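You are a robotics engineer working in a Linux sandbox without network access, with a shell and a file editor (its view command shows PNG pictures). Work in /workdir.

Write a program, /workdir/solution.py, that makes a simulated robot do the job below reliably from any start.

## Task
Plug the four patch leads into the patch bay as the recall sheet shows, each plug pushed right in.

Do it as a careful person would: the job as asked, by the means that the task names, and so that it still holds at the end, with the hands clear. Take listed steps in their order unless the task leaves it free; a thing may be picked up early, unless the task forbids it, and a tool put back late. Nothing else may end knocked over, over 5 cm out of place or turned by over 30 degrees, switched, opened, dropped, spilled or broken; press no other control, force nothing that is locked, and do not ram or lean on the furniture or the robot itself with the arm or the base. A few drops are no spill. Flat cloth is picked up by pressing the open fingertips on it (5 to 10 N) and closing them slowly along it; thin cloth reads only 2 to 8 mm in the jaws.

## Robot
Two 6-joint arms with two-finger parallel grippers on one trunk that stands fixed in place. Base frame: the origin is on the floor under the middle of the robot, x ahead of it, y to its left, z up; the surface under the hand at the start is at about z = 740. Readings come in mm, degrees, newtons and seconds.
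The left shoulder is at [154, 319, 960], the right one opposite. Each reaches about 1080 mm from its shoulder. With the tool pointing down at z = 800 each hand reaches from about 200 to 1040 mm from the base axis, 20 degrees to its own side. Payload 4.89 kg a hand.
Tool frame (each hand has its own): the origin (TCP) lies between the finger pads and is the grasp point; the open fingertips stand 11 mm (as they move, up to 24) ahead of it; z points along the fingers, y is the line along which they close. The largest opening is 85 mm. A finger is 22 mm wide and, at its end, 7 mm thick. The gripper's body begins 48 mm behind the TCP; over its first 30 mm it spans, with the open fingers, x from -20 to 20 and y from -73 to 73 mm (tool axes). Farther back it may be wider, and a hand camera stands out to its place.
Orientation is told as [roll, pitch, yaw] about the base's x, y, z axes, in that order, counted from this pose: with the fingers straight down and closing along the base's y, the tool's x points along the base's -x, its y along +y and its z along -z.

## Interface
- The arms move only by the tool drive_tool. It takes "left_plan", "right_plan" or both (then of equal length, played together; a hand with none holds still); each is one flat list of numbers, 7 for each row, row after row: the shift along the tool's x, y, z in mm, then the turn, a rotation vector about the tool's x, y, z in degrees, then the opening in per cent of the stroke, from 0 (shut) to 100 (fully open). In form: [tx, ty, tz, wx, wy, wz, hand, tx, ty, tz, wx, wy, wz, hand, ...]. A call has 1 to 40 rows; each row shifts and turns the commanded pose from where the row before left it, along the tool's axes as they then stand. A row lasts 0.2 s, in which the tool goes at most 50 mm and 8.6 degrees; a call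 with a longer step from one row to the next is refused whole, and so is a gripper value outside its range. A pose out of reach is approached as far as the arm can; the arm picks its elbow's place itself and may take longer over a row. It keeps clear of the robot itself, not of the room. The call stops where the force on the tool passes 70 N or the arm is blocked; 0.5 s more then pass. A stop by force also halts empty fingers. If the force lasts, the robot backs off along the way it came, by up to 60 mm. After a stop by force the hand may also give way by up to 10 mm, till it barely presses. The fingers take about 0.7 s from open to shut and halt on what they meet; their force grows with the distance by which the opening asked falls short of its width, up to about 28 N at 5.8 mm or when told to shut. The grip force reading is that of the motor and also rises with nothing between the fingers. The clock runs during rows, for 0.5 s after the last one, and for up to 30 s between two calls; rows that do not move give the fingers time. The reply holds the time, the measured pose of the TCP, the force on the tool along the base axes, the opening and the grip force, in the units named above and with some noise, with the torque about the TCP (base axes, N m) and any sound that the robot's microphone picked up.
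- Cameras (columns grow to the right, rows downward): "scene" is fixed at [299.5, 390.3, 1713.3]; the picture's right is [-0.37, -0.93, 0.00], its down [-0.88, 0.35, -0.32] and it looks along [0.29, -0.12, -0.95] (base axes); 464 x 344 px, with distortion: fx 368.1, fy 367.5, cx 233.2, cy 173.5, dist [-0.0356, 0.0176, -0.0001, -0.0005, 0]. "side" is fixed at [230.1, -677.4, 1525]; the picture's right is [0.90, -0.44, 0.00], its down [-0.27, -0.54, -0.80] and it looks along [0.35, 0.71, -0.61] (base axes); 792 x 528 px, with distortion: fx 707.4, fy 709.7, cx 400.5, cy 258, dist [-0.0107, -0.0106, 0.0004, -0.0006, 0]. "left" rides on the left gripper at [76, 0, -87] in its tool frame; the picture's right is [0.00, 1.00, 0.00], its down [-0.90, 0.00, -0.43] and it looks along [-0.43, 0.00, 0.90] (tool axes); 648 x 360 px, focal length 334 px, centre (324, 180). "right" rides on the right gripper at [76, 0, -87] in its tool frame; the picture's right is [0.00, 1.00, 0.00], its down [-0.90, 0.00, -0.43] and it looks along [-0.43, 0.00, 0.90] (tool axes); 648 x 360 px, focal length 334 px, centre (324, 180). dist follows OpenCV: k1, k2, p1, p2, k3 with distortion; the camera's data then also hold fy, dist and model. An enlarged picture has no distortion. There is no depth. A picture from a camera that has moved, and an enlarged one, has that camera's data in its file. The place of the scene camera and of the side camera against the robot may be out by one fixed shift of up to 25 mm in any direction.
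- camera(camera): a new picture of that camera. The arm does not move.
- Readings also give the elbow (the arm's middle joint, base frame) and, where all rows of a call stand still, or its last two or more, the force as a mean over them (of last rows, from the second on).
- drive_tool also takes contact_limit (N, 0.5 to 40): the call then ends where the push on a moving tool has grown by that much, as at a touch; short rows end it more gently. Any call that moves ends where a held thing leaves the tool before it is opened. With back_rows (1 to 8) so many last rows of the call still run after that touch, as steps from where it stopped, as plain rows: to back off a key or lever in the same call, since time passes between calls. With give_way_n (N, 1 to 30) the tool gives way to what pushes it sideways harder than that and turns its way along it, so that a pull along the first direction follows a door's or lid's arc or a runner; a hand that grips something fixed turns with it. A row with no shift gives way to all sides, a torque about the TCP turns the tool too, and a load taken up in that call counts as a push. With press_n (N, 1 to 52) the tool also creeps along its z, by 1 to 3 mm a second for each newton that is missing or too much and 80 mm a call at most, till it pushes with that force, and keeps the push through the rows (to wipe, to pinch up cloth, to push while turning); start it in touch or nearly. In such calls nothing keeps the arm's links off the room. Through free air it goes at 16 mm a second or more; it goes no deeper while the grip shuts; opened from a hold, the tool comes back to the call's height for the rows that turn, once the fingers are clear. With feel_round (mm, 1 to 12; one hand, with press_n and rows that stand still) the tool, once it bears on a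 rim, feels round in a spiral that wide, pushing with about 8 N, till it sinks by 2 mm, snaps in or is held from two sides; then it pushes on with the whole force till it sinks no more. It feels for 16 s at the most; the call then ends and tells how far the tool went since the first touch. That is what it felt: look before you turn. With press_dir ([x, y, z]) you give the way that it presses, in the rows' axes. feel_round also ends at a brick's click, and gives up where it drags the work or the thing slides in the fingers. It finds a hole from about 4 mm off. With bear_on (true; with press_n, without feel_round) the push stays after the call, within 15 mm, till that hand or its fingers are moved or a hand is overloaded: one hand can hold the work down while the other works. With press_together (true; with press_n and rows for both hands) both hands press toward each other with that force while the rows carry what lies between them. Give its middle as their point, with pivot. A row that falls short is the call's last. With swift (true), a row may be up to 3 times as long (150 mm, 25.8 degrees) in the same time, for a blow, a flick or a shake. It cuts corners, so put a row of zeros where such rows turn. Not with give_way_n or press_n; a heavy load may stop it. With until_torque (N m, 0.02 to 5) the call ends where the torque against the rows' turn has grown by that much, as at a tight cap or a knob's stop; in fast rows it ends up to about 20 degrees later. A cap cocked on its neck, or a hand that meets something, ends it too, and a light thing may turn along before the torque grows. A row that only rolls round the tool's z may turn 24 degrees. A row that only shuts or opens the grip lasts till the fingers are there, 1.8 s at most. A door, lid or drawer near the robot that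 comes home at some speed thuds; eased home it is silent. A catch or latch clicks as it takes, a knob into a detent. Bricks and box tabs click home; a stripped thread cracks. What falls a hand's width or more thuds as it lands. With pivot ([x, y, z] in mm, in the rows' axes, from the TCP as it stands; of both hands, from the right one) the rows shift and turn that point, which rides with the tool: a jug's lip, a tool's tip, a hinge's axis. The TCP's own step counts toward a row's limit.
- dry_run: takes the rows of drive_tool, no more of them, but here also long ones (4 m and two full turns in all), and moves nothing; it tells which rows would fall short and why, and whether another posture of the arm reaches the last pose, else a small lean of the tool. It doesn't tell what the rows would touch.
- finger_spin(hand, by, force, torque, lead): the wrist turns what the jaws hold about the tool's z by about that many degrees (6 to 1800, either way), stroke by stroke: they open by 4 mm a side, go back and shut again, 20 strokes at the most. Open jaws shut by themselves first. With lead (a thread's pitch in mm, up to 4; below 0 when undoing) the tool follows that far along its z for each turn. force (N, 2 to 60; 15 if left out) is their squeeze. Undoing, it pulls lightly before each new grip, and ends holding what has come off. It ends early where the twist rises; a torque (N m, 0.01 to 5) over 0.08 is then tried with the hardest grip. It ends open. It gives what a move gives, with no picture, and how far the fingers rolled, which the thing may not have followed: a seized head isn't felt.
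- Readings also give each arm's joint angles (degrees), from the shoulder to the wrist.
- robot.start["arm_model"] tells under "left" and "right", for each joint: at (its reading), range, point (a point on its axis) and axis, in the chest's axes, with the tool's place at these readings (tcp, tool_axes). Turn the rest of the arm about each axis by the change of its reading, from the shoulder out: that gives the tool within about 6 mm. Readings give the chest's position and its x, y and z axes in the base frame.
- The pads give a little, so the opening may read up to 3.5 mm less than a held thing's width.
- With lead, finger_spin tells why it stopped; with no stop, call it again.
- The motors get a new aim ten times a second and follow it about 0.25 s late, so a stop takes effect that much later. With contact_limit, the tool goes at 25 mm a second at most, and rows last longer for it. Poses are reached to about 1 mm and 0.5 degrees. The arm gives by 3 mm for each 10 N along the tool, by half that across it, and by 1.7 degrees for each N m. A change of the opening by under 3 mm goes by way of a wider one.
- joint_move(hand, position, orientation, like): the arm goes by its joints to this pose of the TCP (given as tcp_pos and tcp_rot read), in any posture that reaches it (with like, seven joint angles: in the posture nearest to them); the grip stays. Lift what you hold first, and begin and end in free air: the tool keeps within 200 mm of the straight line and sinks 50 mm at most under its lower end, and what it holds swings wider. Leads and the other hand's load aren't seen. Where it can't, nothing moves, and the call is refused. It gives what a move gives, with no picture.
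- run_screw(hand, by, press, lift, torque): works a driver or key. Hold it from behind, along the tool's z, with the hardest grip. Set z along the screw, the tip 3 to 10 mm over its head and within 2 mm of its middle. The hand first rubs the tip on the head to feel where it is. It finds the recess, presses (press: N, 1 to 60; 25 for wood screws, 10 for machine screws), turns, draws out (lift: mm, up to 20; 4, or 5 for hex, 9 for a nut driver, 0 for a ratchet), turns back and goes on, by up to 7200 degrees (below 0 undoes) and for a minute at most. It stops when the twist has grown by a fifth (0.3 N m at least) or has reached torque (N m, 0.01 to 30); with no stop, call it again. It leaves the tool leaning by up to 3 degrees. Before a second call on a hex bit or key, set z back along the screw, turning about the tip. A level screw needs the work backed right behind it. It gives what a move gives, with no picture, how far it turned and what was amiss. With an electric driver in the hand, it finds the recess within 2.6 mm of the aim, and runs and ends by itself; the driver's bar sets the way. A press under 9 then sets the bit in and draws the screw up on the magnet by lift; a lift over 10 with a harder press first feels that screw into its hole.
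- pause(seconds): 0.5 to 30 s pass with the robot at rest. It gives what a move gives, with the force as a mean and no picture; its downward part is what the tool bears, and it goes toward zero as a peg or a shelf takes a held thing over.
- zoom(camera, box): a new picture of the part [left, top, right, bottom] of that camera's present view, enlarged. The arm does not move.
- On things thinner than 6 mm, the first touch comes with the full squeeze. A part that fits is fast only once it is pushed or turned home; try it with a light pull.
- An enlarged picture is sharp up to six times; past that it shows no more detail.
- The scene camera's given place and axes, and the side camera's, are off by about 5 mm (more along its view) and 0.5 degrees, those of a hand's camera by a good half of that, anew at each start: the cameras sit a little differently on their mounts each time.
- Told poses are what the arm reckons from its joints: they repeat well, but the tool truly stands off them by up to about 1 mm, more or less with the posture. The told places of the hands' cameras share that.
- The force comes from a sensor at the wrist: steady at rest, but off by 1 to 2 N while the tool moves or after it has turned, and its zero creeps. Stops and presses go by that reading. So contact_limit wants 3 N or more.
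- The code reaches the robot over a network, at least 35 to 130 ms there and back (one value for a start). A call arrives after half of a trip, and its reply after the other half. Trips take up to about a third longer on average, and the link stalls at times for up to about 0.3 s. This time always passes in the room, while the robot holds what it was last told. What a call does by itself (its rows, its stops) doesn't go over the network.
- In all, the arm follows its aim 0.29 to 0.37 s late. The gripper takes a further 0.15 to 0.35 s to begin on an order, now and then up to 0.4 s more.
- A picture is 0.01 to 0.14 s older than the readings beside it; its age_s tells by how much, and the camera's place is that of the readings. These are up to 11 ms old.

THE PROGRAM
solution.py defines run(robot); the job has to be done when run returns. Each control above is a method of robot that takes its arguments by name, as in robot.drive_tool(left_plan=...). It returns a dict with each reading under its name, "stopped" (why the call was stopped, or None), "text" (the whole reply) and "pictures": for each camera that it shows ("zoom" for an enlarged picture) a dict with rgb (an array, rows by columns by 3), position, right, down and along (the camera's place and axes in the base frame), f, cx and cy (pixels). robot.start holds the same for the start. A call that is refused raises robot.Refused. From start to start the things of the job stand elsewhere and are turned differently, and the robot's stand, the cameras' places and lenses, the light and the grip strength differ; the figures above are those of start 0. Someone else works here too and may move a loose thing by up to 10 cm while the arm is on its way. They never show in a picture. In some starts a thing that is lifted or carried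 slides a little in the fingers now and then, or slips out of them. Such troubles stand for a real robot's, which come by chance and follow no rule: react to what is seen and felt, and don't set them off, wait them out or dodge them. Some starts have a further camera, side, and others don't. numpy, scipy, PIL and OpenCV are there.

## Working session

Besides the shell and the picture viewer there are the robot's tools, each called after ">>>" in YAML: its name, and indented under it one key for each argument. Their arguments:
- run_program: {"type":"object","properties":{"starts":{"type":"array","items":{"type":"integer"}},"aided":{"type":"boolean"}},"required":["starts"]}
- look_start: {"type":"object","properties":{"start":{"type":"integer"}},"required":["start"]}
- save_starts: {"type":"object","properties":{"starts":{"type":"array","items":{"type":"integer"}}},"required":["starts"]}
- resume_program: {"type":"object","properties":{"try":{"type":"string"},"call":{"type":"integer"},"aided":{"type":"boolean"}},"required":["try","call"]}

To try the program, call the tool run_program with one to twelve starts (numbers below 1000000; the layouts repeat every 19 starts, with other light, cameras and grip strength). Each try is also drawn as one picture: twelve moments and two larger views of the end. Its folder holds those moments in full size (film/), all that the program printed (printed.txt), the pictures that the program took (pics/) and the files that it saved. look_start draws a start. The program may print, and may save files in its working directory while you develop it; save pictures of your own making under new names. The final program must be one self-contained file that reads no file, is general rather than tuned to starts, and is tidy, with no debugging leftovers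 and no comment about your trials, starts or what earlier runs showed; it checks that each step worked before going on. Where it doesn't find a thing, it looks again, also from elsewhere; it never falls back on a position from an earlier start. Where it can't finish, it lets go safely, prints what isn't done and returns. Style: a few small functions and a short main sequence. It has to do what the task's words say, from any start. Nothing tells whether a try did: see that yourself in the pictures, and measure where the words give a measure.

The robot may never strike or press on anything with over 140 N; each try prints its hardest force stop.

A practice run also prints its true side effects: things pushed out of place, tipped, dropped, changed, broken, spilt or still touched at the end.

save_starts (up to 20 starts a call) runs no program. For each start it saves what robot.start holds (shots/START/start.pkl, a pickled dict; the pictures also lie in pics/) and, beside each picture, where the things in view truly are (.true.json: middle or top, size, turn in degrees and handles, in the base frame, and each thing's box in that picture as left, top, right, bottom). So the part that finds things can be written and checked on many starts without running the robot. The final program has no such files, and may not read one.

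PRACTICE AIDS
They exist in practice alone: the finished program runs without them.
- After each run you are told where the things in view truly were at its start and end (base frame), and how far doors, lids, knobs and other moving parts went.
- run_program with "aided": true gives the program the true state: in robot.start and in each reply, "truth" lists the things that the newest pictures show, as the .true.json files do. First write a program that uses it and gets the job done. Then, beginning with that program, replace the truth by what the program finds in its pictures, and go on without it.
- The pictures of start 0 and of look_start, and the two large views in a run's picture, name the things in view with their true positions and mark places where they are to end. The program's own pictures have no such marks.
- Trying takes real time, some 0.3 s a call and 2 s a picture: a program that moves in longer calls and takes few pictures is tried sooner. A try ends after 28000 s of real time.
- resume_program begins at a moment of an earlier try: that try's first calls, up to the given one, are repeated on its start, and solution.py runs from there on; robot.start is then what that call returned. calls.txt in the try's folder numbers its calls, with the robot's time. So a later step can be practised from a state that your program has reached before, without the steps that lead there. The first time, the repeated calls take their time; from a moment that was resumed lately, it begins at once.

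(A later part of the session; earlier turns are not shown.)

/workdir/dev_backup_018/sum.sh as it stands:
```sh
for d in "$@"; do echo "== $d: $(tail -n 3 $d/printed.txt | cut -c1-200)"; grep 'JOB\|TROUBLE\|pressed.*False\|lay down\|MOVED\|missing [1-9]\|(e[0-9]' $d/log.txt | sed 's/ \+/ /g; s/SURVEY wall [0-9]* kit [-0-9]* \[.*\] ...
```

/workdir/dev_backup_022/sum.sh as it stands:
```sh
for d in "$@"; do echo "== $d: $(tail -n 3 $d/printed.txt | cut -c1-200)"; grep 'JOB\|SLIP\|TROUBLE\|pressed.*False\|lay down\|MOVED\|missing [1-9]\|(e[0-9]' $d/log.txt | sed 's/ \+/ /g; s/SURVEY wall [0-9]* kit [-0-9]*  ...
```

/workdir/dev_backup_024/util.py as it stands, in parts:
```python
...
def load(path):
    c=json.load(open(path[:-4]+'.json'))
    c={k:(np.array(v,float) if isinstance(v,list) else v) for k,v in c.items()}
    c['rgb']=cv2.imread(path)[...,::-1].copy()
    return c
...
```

```bash
cd /workdir/dev; cat p5_act.py dbg.py
```

```text
# ---------------------------------------------------------------- moving and looking

def path_clearance(room, poses, opening, held=None):
    positions, axes = np.array([p for p, _ in poses]), np.array([tool_axes(r) for _, r in poses])
    return room.clearance(positions, axes, opening, held).min()


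def route_to(hand, room, goal, level, held):
    """A way to the goal pose that crosses the table no lower than level."""
    start, routes = (hand.position, hand.rpy), []
    for inward in (0.0, 0.5, 1.0):
        raised = [(p + max(level - p[2], 0) * np.array([-inward, -0.2 * inward, 1]), r) for p, r in (start, goal)]
        front = np.array([room.home[0] - 210, room.home[1] + 40, level])
        for via in ([], [(front, (start[1] + goal[1]) / 2)], [(front, start[1]), (front, goal[1])]):
            routes.append(between([start, raised[0], *via, raised[1], goal], 25.0 if held else 45.0))
    route = max(routes, key=lambda poses: min(path_clearance(room, poses, hand.width, held), 0.0))
    dbg_route(room, route, routes, path_clearance(room, route, hand.width, held))
    if path_clearance(room, route, hand.width, held) < min(path_clearance(room, [start], hand.width, held), 0) - 30:
        raise Trouble("the arm has no room on its way")
    return route


def travel(hand, room, position, rpy, level=1010.0, held=None):
    """Takes the hand to a pose, gently among the leads. After a touch it lifts and tries once more."""
    careful = lambda pose: bool(held or room.views and pose[0][2] < LOOPS_Z)
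    for _ in range(2):
        route = route_to(hand, room, (np.asarray(position, float), np.asarray(rpy, float)), level, held)
        if all(hand.follow(list(poses), rest=2, **{"contact_limit": GENTLE} if slow else {})
               for slow, poses in groupby(route, key=careful)):
            return
        if held and (np.linalg.norm(hand.force) > 6 or hand.width < 1.5):
            break
    raise Trouble("the hand was stopped on its way")


def go_and_see(hand, room, target, distance, rpy, below=-10.0):
    """Aims the camera at target, from a place nearer to the robot where that is out of reach."""
    position, rpy = viewpoint(target, distance, rpy, below)
    for _ in range(30):
        if path_clearance(room, [(position, rpy)], hand.opening) > 5:
            break
        position = position - [8, 0, 3]
    travel(hand, room, position, rpy, level=1010.0 if room.views else position[2])


def find_bay(robot, hand):
    """Finds the bay and sets the hand camera right by its jacks."""
    bay, score = spot_bay(View(robot.start["pictures"]["scene"]), [750, 200], 350)
    hand.move([*hand.position[:2], 1070], [0, 0, 0])
    for x, y in ((650, 180), (780, 180), (700, 0), (700, 300), (720, 160)):
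        if score < 0.6:
            hand.move(*viewpoint([x, y, TABLE_Z], 520, [0, 0, 0], -10.0), rest=2)
            bay, score = spot_bay(hand.look(), [x, y], 250)
        if score < 0.6:
            continue
        room, pictures = Room(bay), []
        for distance, rpy in ((300, [0, 0, 0]), (200, [0, 10, -60]), (200, [0, -20, 0]), (200, [0, 10, 60])):
            go_and_see(hand, room, bay.origin, distance, np.add(rpy, [0, 0, bay.yaw]), 8.0)
            pictures.append(hand.look().picture)
        result, score = calibrate(pictures, bay), 0.0
        if result:
            room, hand.mount = Room(result[0]), result[1]
            hand.white = label_white(View(pictures[0], hand.mount), room.bay)
            return room
    return None


def follow_bay(room):
    """Notes whether the bay has been moved, and which of its jacks show empty."""
    spotted, score = max((spot_bay(view, room.bay.origin, 130) for view in room.views[1::2]), key=lambda s: s[1])
    bay, empty = refit_bay(room.views, spotted if score > 0.33 else room.bay)
    if sum(empty.values()) > 3 and np.linalg.norm(bay.to_base(JACKS) - room.bay.to_base(JACKS), axis=1).max() > 5:
        dbg("BAY MOVED", room.bay.origin, room.bay.yaw, "->", bay.origin, bay.yaw)
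        room.bay = bay
    dbg("bay", round(score, 2), bay.origin - room.bay.origin, round(bay.yaw - room.bay.yaw, 1), dict(empty))
    room.filled -= {jack for jack in room.filled & set(empty)
                    if empty[jack] > 1 and standing_height(room.views, room.plug_in(jack)) is None}
    room.seated &= room.filled


def survey(hand, room, yaw):
    """Looks at the table from four sides and notes where the bay and the leads are."""
    views, near = [], sum(plug.centre[0] > room.home[0] - 200 for plug in room.loose)
    behind = any(room.missed[colour] % 2 for colour in SHEET if room.tied(colour))
    middle = room.home[:2] + [55 if behind else -45 * (near + len(room.filled) < len(ORDER)), 0]
    for x, y, distance, pitch, roll in ((-90, 60, 500, -22, 0), (-85, 50, 530, 0, 20),
                                        (-70, 70, 470, 14, 0), (-85, 170, 520, 0, 0)):
        go_and_see(hand, room, [*middle + [x, y], TABLE_Z], distance, [roll, pitch, yaw])
        if hand.opening:
            hand.grip(0.0)
        views.append(hand.look())
    first, room.views = not room.views, views
    follow_bay(room)
    room.clouds, spots = find_clouds(views, room.home)
    room.loose = [plug for colour in SHEET for plug in find_plugs(
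        views, colour, spots[colour], [room.plug_in(jack) for jack in room.tied(colour)], room.doubted)]
    room.loose = [plug for plug in room.loose if plug.quality > 0.85 or plug.centre[1] > room.home[1] - 200]
    for plug, jack in product(room.loose, ORDER):
        if plug.colour == room.plug_in(jack).colour and np.linalg.norm(plug.centre - room.plug_in(jack, 5).centre) < 9:
            room.loose.remove(plug)
            room.filled.add(jack)
    for colour in SHEET:
        missing = len(room.tied(colour)) + sum(plug.colour == colour for plug in room.loose) < 2
        room.missed[colour] = missing * (room.missed[colour] + 1)
    if first:
        room.wall = find_wall(views[-1], room.bay) or room.wall
        room.kit = min([room.kit] + [plug.centre[1] - 40 for plug in room.loose])
    dbg_survey(hand, room)


def inspect(hand, room):
    """Looks at the plugs from low down, and doubts those that stand too high."""
    views = []
    for yaw in (-25, 25):
        go_and_see(hand, room, room.bay.origin + UP * 15, 300, [0, -30, room.bay.yaw + yaw], -5.0)
        views.append(hand.look())
    room.seated -= {jack for jack in ORDER if (standing_height(views, room.plug_in(jack)) or 0) > 3}


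# ---------------------------------------------------------------- handling a plug

def draw_back(hand, distance):
    """Takes the open hand back along its fingers; where a cable holds it, by another way first."""
    for way in (None, UP, -hand.axes[:, 1], hand.axes[:, 1], [-1, 0, 0]):
        if way is not None:
            hand.move(hand.position + 40 * np.array(way), step=20.0, contact_limit=LIGHT)
        start = hand.position
        if hand.move(start - hand.axes[:, 2] * distance, step=20.0, contact_limit=LIGHT):
            return
        dbg("TROUBLE caught")
        distance = max(distance - np.linalg.norm(hand.position - start), 30)
        hand.move(hand.position + hand.axes[:, 2] * 15, contact_limit=LIGHT)


def let_go(hand, distance):
    hand.grip(max(OPENING, hand.width))
    draw_back(hand, distance)


def back_off(hand):
    """Sets down what the hand holds and draws back."""
    if not hand.opening and hand.width > 1.5:
        hand.move([*hand.position[:2], min(hand.position[2], TABLE_Z + 30)], step=10.0, contact_limit=4)
    let_go(hand, 60)


def confirm(hand, room, grasp):
    """The grasp set right by a close look at the plug."""
    plugs = room.loose + [room.plug_in(jack) for jack in room.filled]
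    others = [p for p in plugs if p.colour == grasp.plug.colour and np.linalg.norm(p.centre - grasp.plug.centre) > 10]
    *views, view = blanked(room.views + [hand.look()], others)
    plug = fit_plug(views + [view, view], grasp.plug)
    dbg("close look", grasp.plug, "->", plug, Patch(view, plug).quality(plug), "true", dbg_near(hand, plug))
    if (Patch(view, plug).quality(plug) or 0) < 0.6:
        room.doubted.append(grasp.plug.centre)
        raise Trouble("the plug isn't where it was seen")
    return Grasp(settled(room, plug), *grasp.style)


def pick(hand, room, grasp):
    """Takes the plug and lifts it a little."""
    hand.opening = grasp.opening
    travel(hand, room, grasp.position + grasp.back * APPROACH, tool_rpy(grasp.axes))
    least, most = (1.5, 9.5) if grasp.on_cable else (11.5, 16.5)
    grasp = grasp if grasp.on_cable else confirm(hand, room, grasp)
    poses = between([(hand.position, hand.rpy), (grasp.position + grasp.back * 8, tool_rpy(grasp.axes))], 15.0)
    if not hand.follow(poses, contact_limit=GENTLE):
        raise Trouble("something lies in the way to the plug")
    hand.move(grasp.position, tool_rpy(grasp.axes), step=4.0, contact_limit=6)
    hand.grip(0.0)
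    way = UP if grasp.plug.centre[2] > room.bay.origin[2] else unit(grasp.back + UP)
    lifted = hand.position + way * 35
    for _ in range(2):
        if not least < hand.width < most + 4 or hand.move(lifted, step=15.0, contact_limit=18) or hand.force[2] < -6:
            break
    if not least < hand.width < most or np.linalg.norm(hand.position - lifted) > 8:
        raise Trouble("the plug didn't come up with the fingers")
    hand.move(hand.position + way * 35, step=15.0, contact_limit=3.5)
    hand.held = grasp.held


def advance(hand, room, position, limit, step=15.0):
    """Moves straight toward position as far as the arm has room; tells whether nothing held it."""
    poses = between([(hand.position, hand.rpy), (position, hand.rpy)], step)
    poses = takewhile(lambda pose: path_clearance(room, [pose], hand.width) > -6, poses)
    return hand.follow(poses, contact_limit=limit)


def hoist(hand, room):
    """Lifts a loose lead till it hangs. One that is caught is drawn straight up the bay's front, so as not to drag it."""
    slack = lambda: np.linalg.norm(hand.force) < 2.5
    for _ in range(4):
        if slack() and advance(hand, room, [*hand.position[:2], HANG_Z], 3.5) and slack():
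            return
    dbg("CAUGHT", hand.force)
    edge = room.bay.to_base([-70, np.clip(room.bay.from_base(hand.position)[1], -55, 55), -BAY_HEIGHT])
    height = min(np.linalg.norm(hand.position - edge) - 25, HANG_Z - TABLE_Z)
    hand.move(edge + UP * height, [0, 0, hand.rpy[2]], step=20.0, contact_limit=GENTLE)
    for _ in range(12):
        if np.linalg.norm(hand.force) > 20 or advance(hand, room, edge + UP * 400, GENTLE):
            break
    if not slack() or hand.width < 1.5:
        raise Trouble("the lead is caught or was lost")


def lay_down(hand, room, curl):
    """Puts the held plug on the table. A loose lead is drawn along as it comes down, so that it lands stretched."""
    held, spot = hand.held, free_spot(room, hand.held, curl)
    dbg("lay down at", spot)
    position, axes = tool_for(held, spot, UP)
    if room.tied(held.colour):
        travel(hand, room, position + UP * 50, tool_rpy(axes), LOW_Z, held)
    else:
        travel(hand, room, position + spot.way * (200 if dangles(held) else -200) + UP * 260, tool_rpy(axes) * UP, HANG_Z, held)
        hand.move(position + UP * 25, tool_rpy(axes), step=20.0, contact_limit=GENTLE)
    advance(hand, room, position, LIGHT, step=5.0)
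    room.laid[held.colour] += 1
    room.loose = []
    let_go(hand, APPROACH)


def press(hand, force, rows, **options):
    """Presses straight down; tells whether the plug was heard to snap in."""
    hand.heard = ""
    hand.drive([STILL] * rows, press_n=force, press_dir=(-hand.axes[2]).tolist(), **options)
    return "snap" in hand.heard


def sticks(hand):
    """Whether the held plug resists a light pull."""
    press(hand, 1, 5)
    return hand.width > 11.5 and not hand.move(hand.position + UP * 10, step=2.0, contact_limit=5)


def aim(hand, room):
    """Whether the bay is about where it was seen; sets it right where its jacks show a little off."""
    view = hand.look()
    holes = spot_holes(view, room.bay, 8)
    if holes:
        rays = view.ray(np.array(list(holes.values())))
        places = view.position + rays * (room.bay.origin - view.position)[2] / rays[:, 2:]
        shift = np.median(places - room.bay.to_base(JACKS[list(holes)]), axis=0)
        dbg("aim", shift, len(holes))
        if len(holes) > 1 and np.linalg.norm(shift) > 2:
            room.bay = Frame(room.bay.origin + shift, room.bay.yaw)
    return bool(holes)


def enter(hand, room, jack, back):
    """From over the jack, pushes the held plug in and lets go of it; tells whether it went in."""
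    position, axes = tool_for(hand.held, room.plug_in(jack, PIN_LENGTH + 3), back)
    hand.move(position, tool_rpy(axes), step=8.0, contact_limit=GENTLE)
    snapped = press(hand, 17, 5, feel_round=6)
    if not snapped and not sticks(hand):
        hand.move(position + UP * 9, step=8.0, contact_limit=18)
        return False
    snapped = snapped or press(hand, 18, 10)
    dbg("pressed", hand.position - position + UP * 32, snapped)
    room.filled.add(jack)
    let_go(hand, 110)
    if (standing_height([hand.look()], room.plug_in(jack)) or 0) < 4 and snapped:
        room.seated.add(jack)
    return True


def insert(hand, watcher, room, jack):
    """Carries the held plug to the jack and puts it in. Where that fails, the plug is still held.

    A loose lead is lifted till its other plug hangs; let down far out, that ends propped against the bay.
    """
    colour = hand.held.colour
    for level in (LOW_Z if room.tied(colour) else HANG_Z, LOW_Z, LOW_Z):
        back, cost = best_insertion(room, hand.held, jack)
        dbg("insert", jack, "back", back, cost)
        if cost == np.inf:
            break
        position, axes = tool_for(hand.held, room.plug_in(jack, HOVER), back)
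        lane, rpy = position + back * room.lane(colour), tool_rpy(axes)
        travel(hand, room, lane, rpy, level, hand.held)
        if hand.width > 11.5 and watcher.check(hand) < 5:
            if hand.move(position, step=15.0, contact_limit=LIGHT) and aim(hand, room) and enter(hand, room, jack, back):
                return True
            dbg("TROUBLE no entry")
            room.tried[colour].append((position, axes))
            hand.move(lane, rpy, step=15.0, contact_limit=LIGHT)
        if hand.width < 11.5 or np.linalg.norm(hand.position - lane) > 10:
            raise Trouble("the plug was lost on its way")
    return False


def push_home(hand, room, jack):
    """Takes a plug that stands in its jack by the neck, and pushes on the end of its body."""
    home = room.plug_in(jack)
    way = hold(home.colour, 50, 0.0).way
    held = Plug(home.colour, [9, 0, 22] + (BODY_LENGTH / 2 + 5) * way, way)
    back, cost = best_insertion(room.without(jack), held, jack)
    dbg("JOB push home", jack, round(cost, 1))
    room.pushed[jack] += 1
    if cost == np.inf:
        raise Trouble("there is no room to push the plug home")
    position, axes = tool_for(held, home, back)
    hand.opening = OPENING
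    travel(hand, room, position - axes[:, 2] * 80, tool_rpy(axes))
    height = standing_height([hand.look()], home) or 0
    hand.move(position + UP * max(height, 0), step=10.0, contact_limit=GENTLE)
    hand.grip(0.0)
    if hand.width < 3:
        room.filled.remove(jack)
    elif press(hand, 24, 12) or (hand.width < 10 and hand.position[2] < position[2] + 1.3):
        room.seated.add(jack)
    dbg("pushed", hand.position - position, hand.width, jack in room.seated)
    let_go(hand, 110)


# ---------------------------------------------------------------- the job

def work(hand, watcher, room):
    """Does the next thing that is left to do; tells whether it found any."""
    jack = None if room.strays() else min(room.filled - room.seated, key=ORDER.index, default=None)
    if jack and room.pushed[jack] < 2:
        push_home(hand, room, jack)
        return True
    if any(room.missed[colour] == 1 and room.tied(colour) for colour in SHEET):
        return False
    jack, grasp = (jack, pulling_grasp(room, jack)) if jack else next_job(room)
    if grasp:
        dbg("JOB", jack, grasp.plug, grasp.style, grasp.direct, grasp.on_cable, round(grasp.cost, 1))
        room.pushed[jack] = 0
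        room.fished[grasp.plug.colour] = (room.fished[grasp.plug.colour] + grasp.on_cable) * (jack not in room.filled)
        room.tried[grasp.plug.colour].append((grasp.position, grasp.axes))
        room.seated.discard(jack)
        pick(hand, room, grasp)
        room.filled.discard(jack)
        if not room.tied(grasp.plug.colour):
            hoist(hand, room)
        if not (grasp.direct and insert(hand, watcher, room, jack)):
            lay_down(hand, room, bend(room, grasp) or 1)
    return bool(grasp)


def run(robot):
    hand, watcher = Arm(robot, "left"), Watcher(robot)
    room, setbacks = find_bay(robot, hand), 0
    if not room:
        print("Not done: the patch bay wasn't found.")
        return
    watcher.take_post(room.bay)
    for _ in range(40):
        try:
            survey(hand, room, (0, -30, 30)[setbacks % 3])
            if len(room.seated) == len(ORDER):
                inspect(hand, room)
            if len(room.seated) == len(ORDER) or setbacks > 15:
                break
            if hand.reply["time"] > 1900: break  # dbg
            setbacks += not work(hand, watcher, room)
        except (Trouble, robot.Refused) as trouble:
            dbg("TROUBLE", trouble)
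            setbacks += 1
            back_off(hand)
    hand.move(hand.position + [-80, 0, 0], contact_limit=GENTLE)
    hand.move([*hand.position[:2], 1080], contact_limit=GENTLE)
    missing = [jack for jack in ORDER if jack not in room.seated]
    print("Not done: no plug is home in " + ", ".join(missing) if missing else "All four leads are plugged in.")


import pickle
np.set_printoptions(precision=1, suppress=True, linewidth=220)
DBG = dict(truth=[], n=0)
def dbg(*a):
    with open('log.txt', 'a') as f: print(*a, file=f)
def dbg_log(a, options):
    r = a.reply
    extra = [l for l in r['text'].split('\n') if not l.startswith(('left', 'right', 'chest', 'time', 'stops so far'))]
    dbg('   .', r['time'], a.side[0], a.position, a.rpy, 'F', a.force, 'w', a.width, r[a.side + '_gripper_force'], [k for k in options], (r['stopped'] or '')[:200], [e[:300] for e in extra if not e.startswith('stopped')] or '')
def dbg_picture(a, r):
    DBG['truth'] = r.get('truth', []); DBG['n'] += 1
    DBG.setdefault('recent', []).append(DBG['truth'])
    pic = list(r['pictures'].values())[0]
    with open('data.pkl', 'ab') as f:
        pickle.dump(dict(n=DBG['n'], truth=DBG['truth'], position=a.position, rpy=a.rpy, width=a.width, mount=a.mount, pic={k: v for k, v in pic.items() if k != 'rgb'}), f)
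    dbg('   picture', DBG['n'])
def dbg_true(tr):
    out = []
    for col in SHEET:
        L = [t for t in tr if t['name'] == col + ' patch lead']
        for t in tr:
            if t['name'] == col + ' plug' and L:
                c = np.array(t['centre']); ends = [e for e in L[0]['corners'] if abs(np.linalg.norm(c - e) - 34) < 2.5]
                if ends:
                    e = min(ends, key=lambda e: abs(np.degrees(np.arccos(unit(np.array(e) - c)[2])) - t['tilt']) / 3 + abs(np.linalg.norm(c - e) - 34))
                    out.append(Plug(col, c - 9.5 * unit(c - e), c - e))
    return out
def dbg_plugs(hand, room):
    out = []
    for tr in DBG['recent'][-4:][::-1]:
        out += [p for p in dbg_true(tr) if all(np.linalg.norm(p.centre - q.centre) > 6 for q in out)]
    return [p for p in out if all(np.linalg.norm(p.centre - room.plug_in(j).centre) > 10 for j in room.seated)]
def dbg_near(hand, plug):
    P = [p for p in dbg_true(DBG['truth']) if p.colour == plug.colour and np.linalg.norm(p.centre - plug.centre) < 30]
    return min(P, key=lambda p: np.linalg.norm(p.centre - plug.centre)) if P else plug
def dbg_held(hand, before, seen):
    p = dbg_near(hand, Plug(seen.colour, hand.position + hand.axes @ seen.centre, hand.axes @ seen.way, -1))
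    t = Plug(p.colour, (p.centre - hand.position) @ hand.axes, p.way @ hand.axes, p.quality)
    ang = lambda p: np.degrees(np.arctan2(p.way[2], p.way[0])); tw = np.cross([0, 1, 0], seen.way)
    d, e = seen.at(44.5) - before.at(44.5), t.at(44.5) - seen.at(44.5)
    dbg("watch", DBG['n'], before, hand.position, hand.rpy, hand.width)
    dbg("SLIP" if np.linalg.norm(d) > 5 else "held", DBG['n'], f"az {hand.rpy[2]:.0f} pitch {ang(seen) - ang(before):.1f} tip {d @ tw:.1f} {d @ seen.way:.1f} q{seen.quality:.2f}", f"| err {ang(t) - ang(seen):.1f} {e @ tw:.1f} {e @ seen.way:.1f} y {e[1]:.1f}" if t.quality > 0 else "")
def dbg_survey(hand, room):
    T = []
    for tr in DBG['recent'][-4:][::-1]:
        T += [(t['name'][0], np.array(t['centre'])) for t in tr if t['name'].endswith(' plug') and all(np.linalg.norm(np.array(t['centre']) - q) > 4 for _, q in T)]
    err = lambda p: min([np.linalg.norm(p.at(9.5) - q) for c, q in T if c == p.colour[0]] + [99])
    dbg("SURVEY wall", round(room.wall), "kit", round(room.kit), sorted(room.seated), sorted(room.filled - room.seated), ' '.join(f"{p.colour[0]}{p.quality * 100:.0f}" + (f"(e{err(p):.0f})" if T and err(p) > 6 else '') for p in room.loose), 'missing', 8 - len(room.filled) - len(room.loose))
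    dbg("   loose", room.loose)
def dbg_route(room, route, routes, gap):
    g, spare = room.why; k = np.unravel_index(g.argmin(), g.shape)
    dbg("travel", [i for i, r in enumerate(routes) if r is route][0], round(gap, 1), *(["TIGHT", "spare", round(spare.min()), spare.argmin(), (['bay', 'table', 'wall', 'kit', 'sheet'] + ['plug'] * 8)[k[0]], round(g.min()), 'row', k[1], 'of', g.shape[1], 'sphere', k[2] - g.shape[2]] if gap < -3 else []))
```

>>> resume_program:
  try: "024_start24"
  call: 191
  aided: true

```text
start 24: the program ran to its end; ended at 1137 s after 207 calls; force stops 0; side effects: none; picture: runs/025_start24/film.png
truly, at the start (base frame, mm): red patch lead middle [664.0, 267.0, 745.0]; red plug middle [551.0, 294.0, 747.0], turned -29.0 degrees; red plug middle [571.0, 332.0, 747.0], turned -1.0 degrees; yellow patch lead middle [813.0, 480.0, 744.0]; yellow plug middle [722.0, 408.0, 747.0], turned -91.0 degrees; yellow plug middle [701.0, 451.0, 747.0], turned 131.0 degrees; blue patch lead middle [625.0, 310.0, 744.0]; blue plug middle [637.0, 196.0, 747.0], turned 136.0 degrees; blue plug middle [588.0, 200.0, 748.0], turned -135.0 degrees; green patch lead middle [506.0, 124.0, 744.0]; green plug middle [570.0, 29.0, 747.0], turned -25.0 degrees; green plug middle [526.0, 11.0, 747.0], turned -26.0 degrees; thumb nut middle [525.0, -100.0, 747.0], turned 90.0 degrees; slider cap middle [590.0, -100.0, 747.0], turned -90.0 degrees; knob middle [525.0, -155.0, 748.0], turned -90.0 degrees; thumb nut middle [590.0, -155.0, 747.0], turned 90.0 degrees
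truly, at the end (base frame, mm): red patch lead middle [713.0, 239.0, 797.0]; red plug middle [653.0, 156.0, 747.0], turned 154.0 degrees; red plug middle [759.0, 240.0, 796.0], turned -13.0 degrees; yellow patch lead middle [732.0, 156.0, 824.0]; yellow plug middle [715.0, 92.0, 796.0], turned 37.0 degrees; yellow plug middle [759.0, 203.0, 796.0], turned -40.0 degrees; blue patch lead middle [772.0, 123.0, 855.0]; blue plug middle [715.0, 166.0, 796.0], turned 3.0 degrees; blue plug middle [759.0, 166.0, 796.0], turned 10.0 degrees; green patch lead middle [744.0, 156.0, 853.0]; green plug middle [759.0, 92.0, 796.0], turned 4.0 degrees; green plug middle [661.0, 102.0, 762.0], turned 31.0 degrees; knob middle [590.0, -210.0, 748.0], turned -90.0 degrees; envelope module middle [720.0, -185.0, 763.0], turned -90.0 degrees; thumb nut middle [590.0, -155.0, 747.0], turned 90.0 degrees; thumb nut middle [525.0, -210.0, 747.0], turned 90.0 degrees
Not done: no plug is home in COMP, ECHO
```

```bash
cd /workdir; cat dev/sum.sh; cat dev/lg.sh; W=130 sh dev/sum.sh runs/025_*
```

```text
for d in "$@"; do echo "== $d: $(tail -n 3 $d/printed.txt | cut -c1-200) $(grep -o 'arm so far: [0-9]* N' $d/log.txt | tail -1)"; grep 'JOB\|CAUGHT\|SLIP\|TROUBLE\|pressed.*False\|lay down\|MOVED\|missing [1-9]\|(e[0-9]' $d/log.txt | sed 's/ \+/ /g; s/SURVEY wall [0-9]* kit [-0-9]* \[.*\] \[.*\] /  seen /' | cut -c1-${W:-110}; done
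# lg.sh RUN from_time to_time : compact log between robot times
awk -v a=$2 -v b=$3 '$1=="."{t=$2} t>=a && t<=b' /workdir/runs/$1/log.txt | grep -v 'picture\|^travel [0-9] [0-9.]*$\|^bay\|loose \[\|^watch\|l \[[ 0-9.-]* 1[01][0-9][0-9]\..*\[\] *$' | sed 's/ \+/ /g; s/stopped in row \([0-9]*\) (left hand): the force on the tool changed.*/STOP \1/; s/stopped in row \([0-9]*\) (left hand)://; s/\[.contact_limit.\]/c/; s/\[.press_n., .press_dir.\]/press/; s/\[.press_n., .press_dir., .feel_round.\]/feel/' | cut -c1-${W:-170}
== runs/025_start24: Not done: no plug is home in COMP, ECHO 
JOB MIC <red [592.3 343.7 747. ] [-84. 55. -0.] q0.98> (45, -30, 0, 6.3) True False 3.1
CAUGHT [ 5.3 -3.8 -5.6]
SLIP 8 az -3 pitch -37.2 tip 28.5 15.2 q0.78 | err -0.5 -0.2 2.6 y -0.4
lay down at <red [558.6 68.2 747. ] [ 0. -100. 0.] q1.00>
BAY MOVED [747. 167. 790.] -3.2798223520155765 -> [740.6 165. 790. ] 0.641396796310113
  seen r99 r99 g98(e7) missing 0
JOB MIC <red [558.7 67. 750.6] [ 17. -98. -11.] q0.99> (45, 0, 0, 11.0) True False -0.4
pressed [-3.5 0.5 5.8] False
JOB push home MIC 0.5
JOB push home MIC 0.4
JOB MIC <red [761.8 239.2 809.5] [ -0. -0. -100.] q1.00> (35, 0, 25, 8.5) False False 3.1
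lay down at <red [558.6 68.2 747. ] [ 0. -100. 0.] q1.00>
JOB MIC <red [569. 74.4 757.2] [-19. -93. -31.] q0.99> (45, 0, 0, 14.0) False True 6.7
TROUBLE the plug didn't come up with the fingers
JOB MIC <red [568.2 73.5 755.4] [-19. -94. -27.] q0.99> (45, 0, 8, 11.0) True False 9.1
JOB COMP <red [621.4 192.9 747. ] [-70. -71. 0.] q0.97> (55, 0, 45, 7.0) False True 14.3
lay down at <red [625.2 203.7 768. ] [-80. -1. -60.] q1.00>
```

View /workdir/runs/025_start24/film.png

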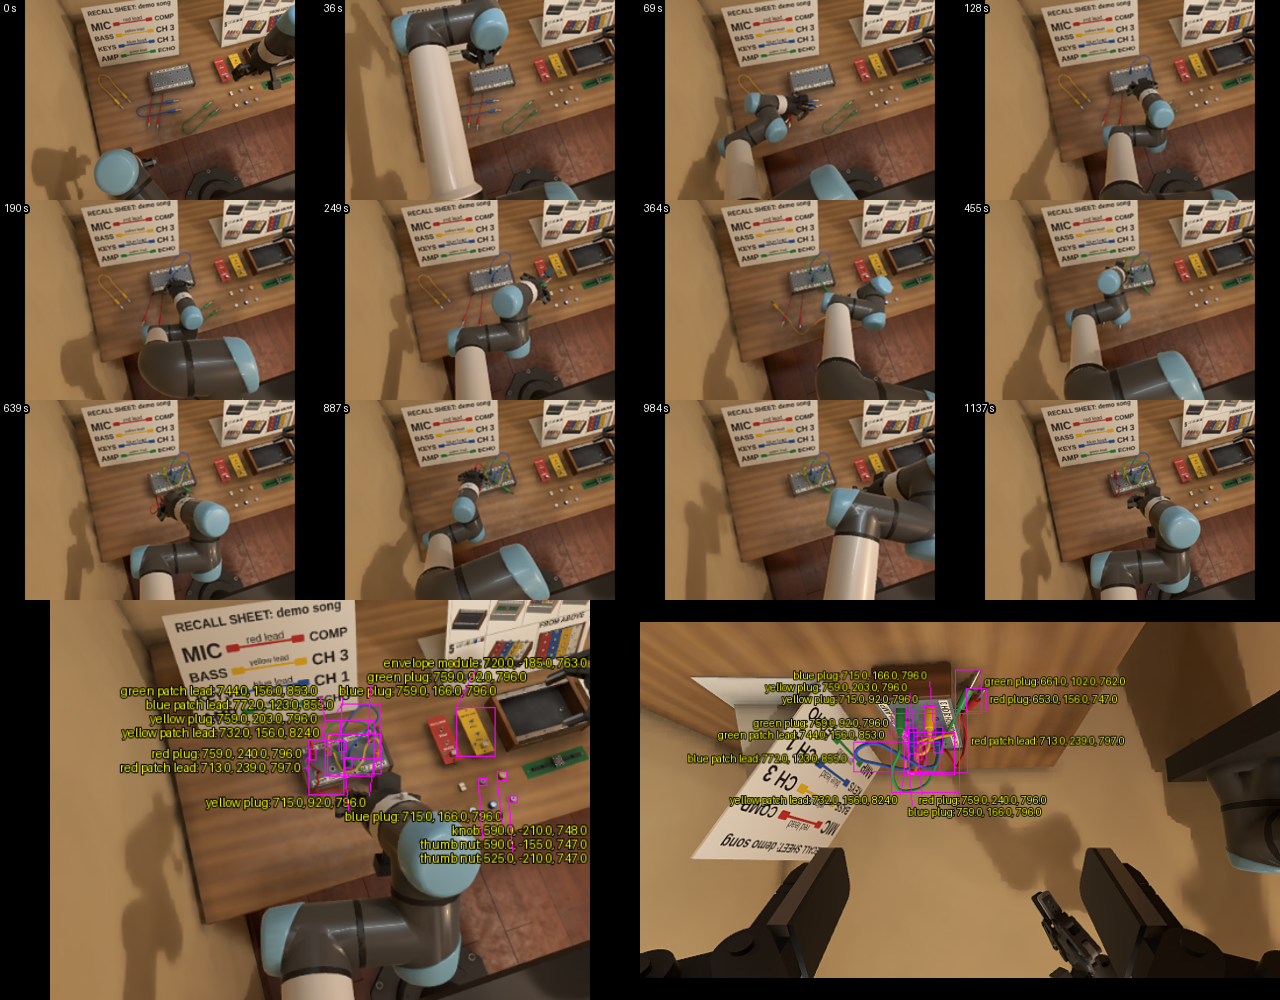

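```bash
cd /workdir; W=190 sh dev/lg.sh 025_start24 600 900 | head -120
```

```text
 . 601.5 l [678.4 227.9 875.9] [ -0.3 0.7 -62.6] F [-2.1 4.3 -9.1] w 13.6 37.7 c 
 . 613.1 l [ 680.1 226.9 1143. ] [ -0.1 -0.1 -62.7] F [ 0. 0.1 -0.8] w 13.6 37.8 c 
insert MIC back [-1. 0.1 -0. ] 0.1458805418056225
 . 616.7 l [ 627.3 238. 1096.3] [ 0. -19. -38.1] F [0.2 0.5 1.3] w 13.6 37.3 c 
 . 620.3 l [ 576. 248.4 1049.3] [ 0.1 -37.6 -13.3] F [0.1 1.1 1.4] w 13.6 37.7 c 
 . 629.3 l [554.7 252.6 862.1] [ -0.1 -44.7 -3.3] F [-0.6 0.4 0.8] w 13.6 37.6 c 
SLIP 8 az -3 pitch -37.2 tip 28.5 15.2 q0.78 | err -0.5 -0.2 2.6 y -0.4
insert MIC back None inf
lay down at <red [558.6 68.2 747. ] [ 0. -100. 0.] q1.00>
 . 638.6 l [ 555.4 259.6 1029.2] [ 0.3 -31.8 24.1] F [-0.1 1.6 -0.3] w 13.6 38.0 c 
 . 640.4 l [ 557. 265.7 1029.7] [ -0.2 -18.8 51.8] F [-1. 1.1 0.7] w 14.0 37.8 c 
 . 642.1 l [ 558.5 272.4 1029.8] [-0.2 -5.6 79. ] F [0. 1.3 0.5] w 14.0 38.0 c 
 . 643.9 l [ 558.9 275.7 1029.6] [-0.3 -0.1 90.2] F [-0.5 0.3 -0.4] w 14.0 37.4 c 
 . 657.1 l [556.8 75.3 793.6] [-0.1 7.6 90.1] F [-0.5 0. 0.5] w 14.0 38.0 c 
 . 659.1 l [559.5 74.8 770.6] [ 0.1 7.8 89.8] F [-0.6 -0.1 3.8] w 14.0 37.9 c 
 . 660.6 l [559.3 74.9 769.6] [ 0. 7.8 89.8] F [ 0.4 -0.5 0.3] w 24.8 0.2 [] 
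 . 664.4 l [559.3 84.3 838.7] [ 0.1 7.8 89.8] F [-0.1 0.4 -0.8] w 24.8 0.0 c 
 . 669.0 l [558.7 84.4 924.6] [ 0. 7.8 89.8] F [-0.4 -0.1 -0.3] w 24.8 0.1 c 
BAY MOVED [747. 167. 790.] -3.2798223520155765 -> [740.6 165. 790. ] 0.641396796310113
SURVEY wall 579 kit -22 ['AMP', 'BASS', 'CH 1', 'CH 3', 'KEYS'] [] r99 r99 g98(e7) missing 0
 option <red [558.7 67. 750.6] [ 17. -98. -11.] q0.99> MIC (45, 0, 0, 11.0) True False -0.3
 option <red [602.6 176.2 747. ] [55. 84. -0.] q0.99> MIC (210, 0, 0, 7.0) False True 10.09
JOB MIC <red [558.7 67. 750.6] [ 17. -98. -11.] q0.99> (45, 0, 0, 11.0) True False -0.4
 . 692.1 l [558. 71.8 967.3] [ 0.4 38.6 100.2] F [ 0. 0.1 -0.5] w 24.8 0.2 [] 
 . 698.5 l [557.8 72.6 835.3] [ -0.1 38.8 100.2] F [0.1 0.4 0.2] w 24.8 0.1 c 
close look <red [558.7 67. 750.6] [ 17. -98. -11.] q0.99> -> <red [557.3 68.1 752.5] [ 18. -98. -12.] q0.94> 0.947208 true <red [556.3 68.3 749.1] [ 18. -98. -12.] q1.00>
 . 702.2 l [555.1 80.8 776. ] [ 0.3 38.1 100.9] F [-0.2 -0.2 0.3] w 24.8 0.1 c 
 . 703.8 l [554.9 80.6 768. ] [ 0. 37.6 100.8] F [-0.1 -0.1 -0.2] w 24.8 0.0 c 
 . 705.3 l [554.8 80.6 768. ] [ -0.4 37.7 100.5] F [ 0.3 -0.1 -0.2] w 14.0 38.1 [] 
 . 707.7 l [555. 78.4 802.6] [ -0.4 37.7 100.5] F [ 0.1 -0.2 -0.9] w 14.0 38.0 c 
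 . 710.0 l [555.6 77. 837.8] [ -0.4 37.8 100.5] F [-0.3 0.4 -0.1] w 14.0 37.7 c 
 . 718.7 l [ 556.1 76.5 1030.7] [ -0.4 37.8 100.5] F [-0.1 -0.3 -0.8] w 14.0 37.8 c 
insert MIC back [-1. -0. -0.] 0.7814910669972213
 . 721.0 l [ 554.6 114.5 1030.9] [-0.2 18.1 76.7] F [ 0.3 -0.5 0.3] w 14.0 37.7 c 
 . 723.3 l [ 552.8 152.6 1030.2] [-0.2 -1.7 52.7] F [-0.2 -1. -0.4] w 14.0 37.8 c 
 . 725.6 l [ 550.3 190.6 1030.1] [ 0.2 -21.5 29. ] F [ 0.5 -1.2 -0.6] w 14.0 37.5 c 
 . 727.9 l [ 549.1 229. 1030.5] [ 0.2 -41.2 5.2] F [ 0.3 -1.4 -0.6] w 14.0 37.5 c 
 . 736.0 l [548.1 237.1 861.8] [ 0. -45. 0.7] F [ 0. 0.1 -0.1] w 14.0 37.4 c 
held 14 az 1 pitch 0.7 tip -2.7 0.3 q0.78 | err -0.7 0.6 1.9 y -0.3
 . 745.6 l [747.6 239.2 861.6] [ 0. -45. 0.7] F [-0.7 0.4 -0.3] w 14.0 38.0 c 
aim [-0.2 0.1 0. ] 3
 . 747.1 l [746.4 238.5 856.4] [ 0.3 -45. 0.5] F [0.9 0.6 7.1] w 14.0 37.7 c 
 . 756.6 l [743.3 239.7 827.5] [ -0.4 -45.1 0.9] F [0.5 0. 1.9] w 14.0 37.7 feel  it sank and bears again, or is held from two sides; the commanded pose is now the measured one ['the left to
 . 758.3 l [743.3 239.7 827.5] [ -0.4 -45.1 0.9] F [0.8 0.1 0.7] w 14.0 37.9 press 
 . 759.6 l [743.2 239.8 829.1] [ -0.4 -45. 0.9] F [-1.2 -0.2 -1.8] w 14.0 38.3 c STOP 4
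 . 762.4 l [742.6 239.6 827. ] [ -0.3 -45.9 0.9] F [-4.3 1.2 18.2] w 14.0 37.7 press 
pressed [-3.5 0.5 5.8] False
 . 764.4 l [742.7 239.7 826.3] [ -0.3 -45.8 0.9] F [0. 0.1 0.2] w 24.4 0.1 [] 
 . 769.7 l [665.9 239.6 894.4] [ -0.1 -45.3 0.7] F [ 0.2 0. -0.8] w 24.4 0.2 c 
standing red 1.0 0.87
 . 772.7 l [665.6 239.5 933.9] [ -0.1 -45.3 0.7] F [ 0.1 -0.1 0. ] w 24.4 0.0 c 
SURVEY wall 579 kit -22 ['AMP', 'BASS', 'CH 1', 'CH 3', 'KEYS'] ['MIC'] r99 g99 missing 0
JOB push home MIC 0.5
 . 789.0 l [706. 258.6 976.1] [ 0. -39.9 -19.3] F [ 0.1 -1.1 -0.6] w 24.8 0.1 [] 
 . 792.8 l [707. 258.7 909.7] [ 0. -39.8 -19.3] F [0.1 0.2 0.3] w 24.8 0.2 c 
standing red 0.0 0.8
 . 797.2 l [753.6 241.8 849.9] [ 0. -39.9 -19.3] F [-1.9 1.7 1.8] w 24.8 0.1 c 
 . 799.0 l [754.4 241.3 849.7] [ -0.1 -40. -19.3] F [-1.1 0.3 1.7] w 13.6 37.9 [] 
 . 802.1 l [754. 241.5 848.5] [ 0.3 -40.9 -19.6] F [-1.5 1.8 23.5] w 13.6 37.6 press 
pushed [-0.9 -0.1 -0.1] 13.6 False
 . 804.5 l [753.4 241.9 849.2] [ 0.2 -41.1 -19.5] F [-1.4 1.7 0.9] w 24.4 0.0 [] 
 . 809.8 l [688.1 264.4 920. ] [ 0.2 -40.1 -19.5] F [ 0.3 -0.4 -0.5] w 24.8 0.0 c 
SURVEY wall 579 kit -22 ['AMP', 'BASS', 'CH 1', 'CH 3', 'KEYS'] ['MIC'] r100 g99 missing 0
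JOB push home MIC 0.4
 . 826.0 l [706.9 259.1 977.3] [ -0.1 -40.1 -19.2] F [ 0.2 -0.1 0. ] w 24.8 0.1 [] 
 . 829.8 l [706.8 258.2 910.2] [ -0.1 -40.1 -19.2] F [0.3 0. 0. ] w 24.8 0.0 c 
standing red 0.5 0.8
 . 834.2 l [754.5 241.8 849.4] [ -0.1 -40.2 -19.2] F [-1.8 1.4 1.9] w 24.8 0.0 c 
 . 835.8 l [754.3 241.8 849. ] [ -0.2 -40.1 -19.1] F [-2.6 1.1 0.6] w 13.6 37.8 [] 
 . 838.9 l [753.9 241.6 848.5] [ 0.2 -41. -19.5] F [-2.3 0.3 23.5] w 13.6 38.1 press 
pushed [-1. -0. -0.1] 13.6 False
 . 841.3 l [753.2 242.4 848.9] [ 0.1 -41.2 -19.5] F [-1. 1.4 0.7] w 24.4 0.1 [] 
 . 846.6 l [687.9 264.5 920.6] [ 0.1 -39.9 -19.5] F [ 0.1 -0.4 -0.6] w 24.4 0.0 c 
SURVEY wall 579 kit -22 ['AMP', 'BASS', 'CH 1', 'CH 3', 'KEYS'] ['MIC'] r99 g99 missing 0
JOB MIC <red [761.8 239.2 809.5] [ -0. -0. -100.] q1.00> (35, 0, 25, 8.5) False False 3.1
 . 863.4 l [683. 276.5 973. ] [ 0.1 -54.9 -25. ] F [ 0. -0.4 0. ] w 24.8 0.1 [] 
 . 870.5 l [682.8 276.5 822.9] [ 0.1 -54.9 -25. ] F [ 0.2 -0.4 0.2] w 24.8 0.0 c 
close look <red [761.8 239.2 809.5] [ -0. -0. -100.] q1.00> -> <red [760.5 238.9 807.9] [ -3. -0. -100.] q0.86> 0.8266645 true <red [760.5 238.9 807.9] [ -3. -0. -100.] q0.86>
 . 874.3 l [737.5 249.7 823.4] [ -0.9 -53.9 -24.7] F [-1.2 2.4 1. ] w 25.2 1.3 c 
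 . 875.8 l [744.8 246.5 822. ] [ -1.7 -53.5 -23.4] F [-0.6 3. 2.3] w 25.2 1.0 c 
 . 881.8 l [745.4 247.5 823.3] [ -0.6 -53.5 -24.1] F [0.1 4.4 3.3] w 14.0 37.6 [] 
 . 884.1 l [745.6 246.1 856.3] [ -1.8 -53.4 -23.3] F [-0.1 0.2 -1.2] w 13.6 37.3 c 
 . 886.5 l [745.8 246.8 891.2] [ -1.7 -53.4 -23.4] F [ 0. -0.1 -0.5] w 13.6 38.1 c 
 . 893.0 l [ 745.8 247.8 1030.4] [ -1.7 -53.5 -23.4] F [ 0.3 0.1 -0.4] w 13.6 37.8 c 
lay down at <red [558.6 68.2 747. ] [ 0. -100. 0.] q1.00>
 . 895.5 l [ 701.5 256.1 1030.3] [ -1.3 -40.6 3.7] F [-0.1 1.4 0.7] w 13.6 37.7 c 
 . 898.1 l [ 656.1 264.6 1030.1] [ -0.9 -28. 30.6] F [-1.3 1.8 0. ] w 13.6 37.3 c 
```

```bash
cd /workdir/dev; cat t29.py; cat > t31.py <<'E'
import pickle,sys,numpy as np
d=sys.argv[1]; col=sys.argv[2]
f=open(d+'/data.pkl','rb')
while True:
    try: r=pickle.load(f)
    except EOFError: break
    print(r['n'], [(np.round(t['centre'],1).tolist(), t.get('tilt')) for t in r['truth'] if t['name']==col+' plug'])
E
python3 t31.py ../runs/025_start24 red | sed -n 12,40p; grep -n 'picture\|JOB\|pressed\|pushed' ../runs/025_start24/log.txt | sed -n 14,50p | tr '\n' ';' | cut -c1-1500
```

```text
# t29.py scale RUN:n,n,... : crops around the bay from given pictures
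from surv import *
import sys
ims=[]; half=int(sys.argv[1])
for a in sys.argv[3:]:
    d,ns=a.split(':'); R,bay,white,S=surveys('../runs/'+d)
    for n in ns.split(','):
        r=R[int(n)-1]; im=cv2.imread(r['file']); V=View(pic(r)); p=bay.origin+[-20,20,0]; c=V.project(p).astype(int)+400
        h=int(half*V.focal[0]/np.linalg.norm(p-V.position))
        im=cv2.copyMakeBorder(im,400,400,400,400,0)[max(c[1]-h,0):c[1]+h,max(c[0]-h,0):c[0]+h]
        im=cv2.resize(im,(430,430),interpolation=cv2.INTER_CUBIC); cv2.putText(im,f"{d[4:]} p{n}",(5,15),0,0.5,(0,255,255),1); ims.append(im)
montage(ims,int(sys.argv[2]),1.0)
12 [([607.0, 187.0, 747.0], 87), ([558.0, 59.0, 748.0], 82)]
13 [([607.0, 187.0, 747.0], 87), ([558.0, 59.0, 748.0], 82)]
14 [([664.0, 200.0, 762.0], 55), ([564.0, 237.0, 835.0], 0)]
15 [([648.0, 201.0, 762.0], 56), ([763.0, 240.0, 834.0], 0)]
16 [([649.0, 200.0, 762.0], 55), ([759.0, 240.0, 800.0], 0)]
17 [([649.0, 200.0, 762.0], 55), ([759.0, 240.0, 800.0], 0)]
18 [([649.0, 200.0, 762.0], 55), ([759.0, 240.0, 800.0], 0)]
19 [([649.0, 200.0, 762.0], 55), ([759.0, 240.0, 800.0], 0)]
20 [([649.0, 200.0, 762.0], 55), ([759.0, 240.0, 800.0], 0)]
21 [([649.0, 200.0, 762.0], 55), ([759.0, 240.0, 800.0], 0)]
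22 [([648.0, 200.0, 762.0], 55), ([759.0, 240.0, 800.0], 1)]
23 [([648.0, 200.0, 762.0], 55), ([759.0, 240.0, 800.0], 1)]
24 [([648.0, 200.0, 762.0], 55), ([759.0, 240.0, 800.0], 1)]
25 [([648.0, 200.0, 762.0], 55), ([759.0, 240.0, 800.0], 1)]
26 [([648.0, 200.0, 762.0], 55), ([759.0, 240.0, 800.0], 1)]
27 [([645.0, 200.0, 762.0], 55), ([759.0, 240.0, 800.0], 1)]
28 [([645.0, 200.0, 762.0], 55), ([759.0, 240.0, 800.0], 1)]
29 [([645.0, 200.0, 762.0], 55), ([759.0, 240.0, 800.0], 1)]
30 [([645.0, 200.0, 762.0], 55), ([759.0, 240.0, 800.0], 1)]
31 [([645.0, 200.0, 762.0], 55), ([759.0, 240.0, 800.0], 1)]
32 [([492.0, -45.0, 748.0], 82), ([564.0, 67.0, 754.0], 78)]
33 [([492.0, -45.0, 748.0], 82), ([564.0, 67.0, 754.0], 78)]
34 [([492.0, -45.0, 748.0], 82), ([564.0, 67.0, 754.0], 78)]
35 [([492.0, -45.0, 748.0], 82), ([564.0, 67.0, 754.0], 78)]
36 [([492.0, -45.0, 748.0], 82), ([564.0, 66.0, 754.0], 78)]
37 [([492.0, -45.0, 748.0], 82), ([564.0, 66.0, 754.0], 78)]
38 [([492.0, -45.0, 748.0], 82), ([564.0, 66.0, 754.0], 78)]
39 [([492.0, -45.0, 748.0], 82), ([564.0, 66.0, 754.0], 78)]
40 [([492.0, -45.0, 748.0], 82), ([564.0, 66.0, 754.0], 78)]
79:JOB MIC <red [558.7  67.  750.6] [ 17. -98. -11.] q0.99> (45, 0, 0, 11.0) True False -0.4;83:   picture 13;98:   picture 14;102:   picture 15;109:pressed [-3.5  0.5  5.8] False;112:   picture 16;118:   picture 17;121:   picture 18;124:   picture 19;127:   picture 20;131:JOB push home MIC 0.5;135:   picture 21;140:pushed [-0.9 -0.1 -0.1] 13.6 False;146:   picture 22;149:   picture 23;152:   picture 24;155:   picture 25;159:JOB push home MIC 0.4;163:   picture 26;168:pushed [-1.  -0.  -0.1] 13.6 False;174:   picture 27;177:   picture 28;180:   picture 29;183:   picture 30;187:JOB MIC <red [761.8 239.2 809.5] [  -0.   -0. -100.] q1.00>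 (35, 0, 25, 8.5) False False 3.1;191:   picture 31;215:   picture 32;218:   picture 33;221:   picture 34;224:   picture 35;230:JOB MIC <red [569.   74.4 757.2] [-19. -93. -31.] q0.99> (45, 0, 0, 14.0) False True 6.7;244:   picture 36;247:   picture 37;250:   picture 38;253:   picture 39;259:JOB MIC <red [568.2  73.5 755.4] [-19. -94. -27.] q0.99> (45, 0, 8, 11.0) True False 9.1;263:   picture 40;
```

```bash
cd /workdir/dev; ls ../runs/025_start24/pics | sed -n 1,200p | grep png | tr '\n' ' ' | cut -c1-1200; cat rd.py
```

```text
234_right.png 235_zoom.png 239_left.png 241_left.png 243_left.png 246_left.png 249_left.png 262_zoom.png 276_left.png 278_left.png 280_left.png 282_left.png 285_left.png 298_zoom.png 300_left.png 309_left.png 313_left.png 315_left.png 317_left.png 319_left.png 322_left.png 331_left.png 333_left.png 335_left.png 337_left.png 340_left.png 349_left.png 351_left.png 353_left.png 355_left.png 358_left.png 380_left.png 382_left.png 384_left.png 386_left.png 397_left.png 400_left.png 402_left.png 404_left.png 407_left.png 419_zoom.png 421_left.png 426_left.png 430_left.png 432_left.png 434_left.png 436_left.png 
import pickle,glob,cv2,sys,numpy as np
def records(d):
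    out=[]
    with open(d+'/data.pkl','rb') as f:
        while True:
            try: out.append(pickle.load(f))
            except EOFError: break
    fs=[f for f in sorted(glob.glob(d+'/pics/*.png'),key=lambda f:int(f.split('/')[-1].split('_')[0])) if not f.split('/')[-1].startswith('000_') and f.endswith(('_left.png','_right.png','_zoom.png'))]
    fs=fs[-len(out):]
    for r,f in zip(out,fs): r['file']=f
    return out
def pic(r):
    p=dict(r['pic']); p['rgb']=cv2.imread(r['file'])[...,::-1].copy(); return p
def montage(ims,cols,sc,name='/workdir/dev/m.png'):
    ims=[cv2.resize(i,None,fx=sc,fy=sc,interpolation=cv2.INTER_AREA) for i in ims]
    while len(ims)%cols: ims.append(ims[0]*0)
    cv2.imwrite(name,np.vstack([np.hstack(ims[i:i+cols]) for i in range(0,len(ims),cols)]))
if __name__=='__main__':
    R=records(sys.argv[1]); ims=[]
    for n in sys.argv[4:]:
        im=cv2.imread(R[int(n)-1]['file']); cv2.putText(im,n,(5,25),0,0.8,(0,255,255),2); ims.append(im)
    montage(ims,int(sys.argv[2]),float(sys.argv[3]))
```

```bash
cd /workdir/dev; python3 rd.py ../runs/025_start24 2 1 14 15 16 21
```

```text
(no output)
```

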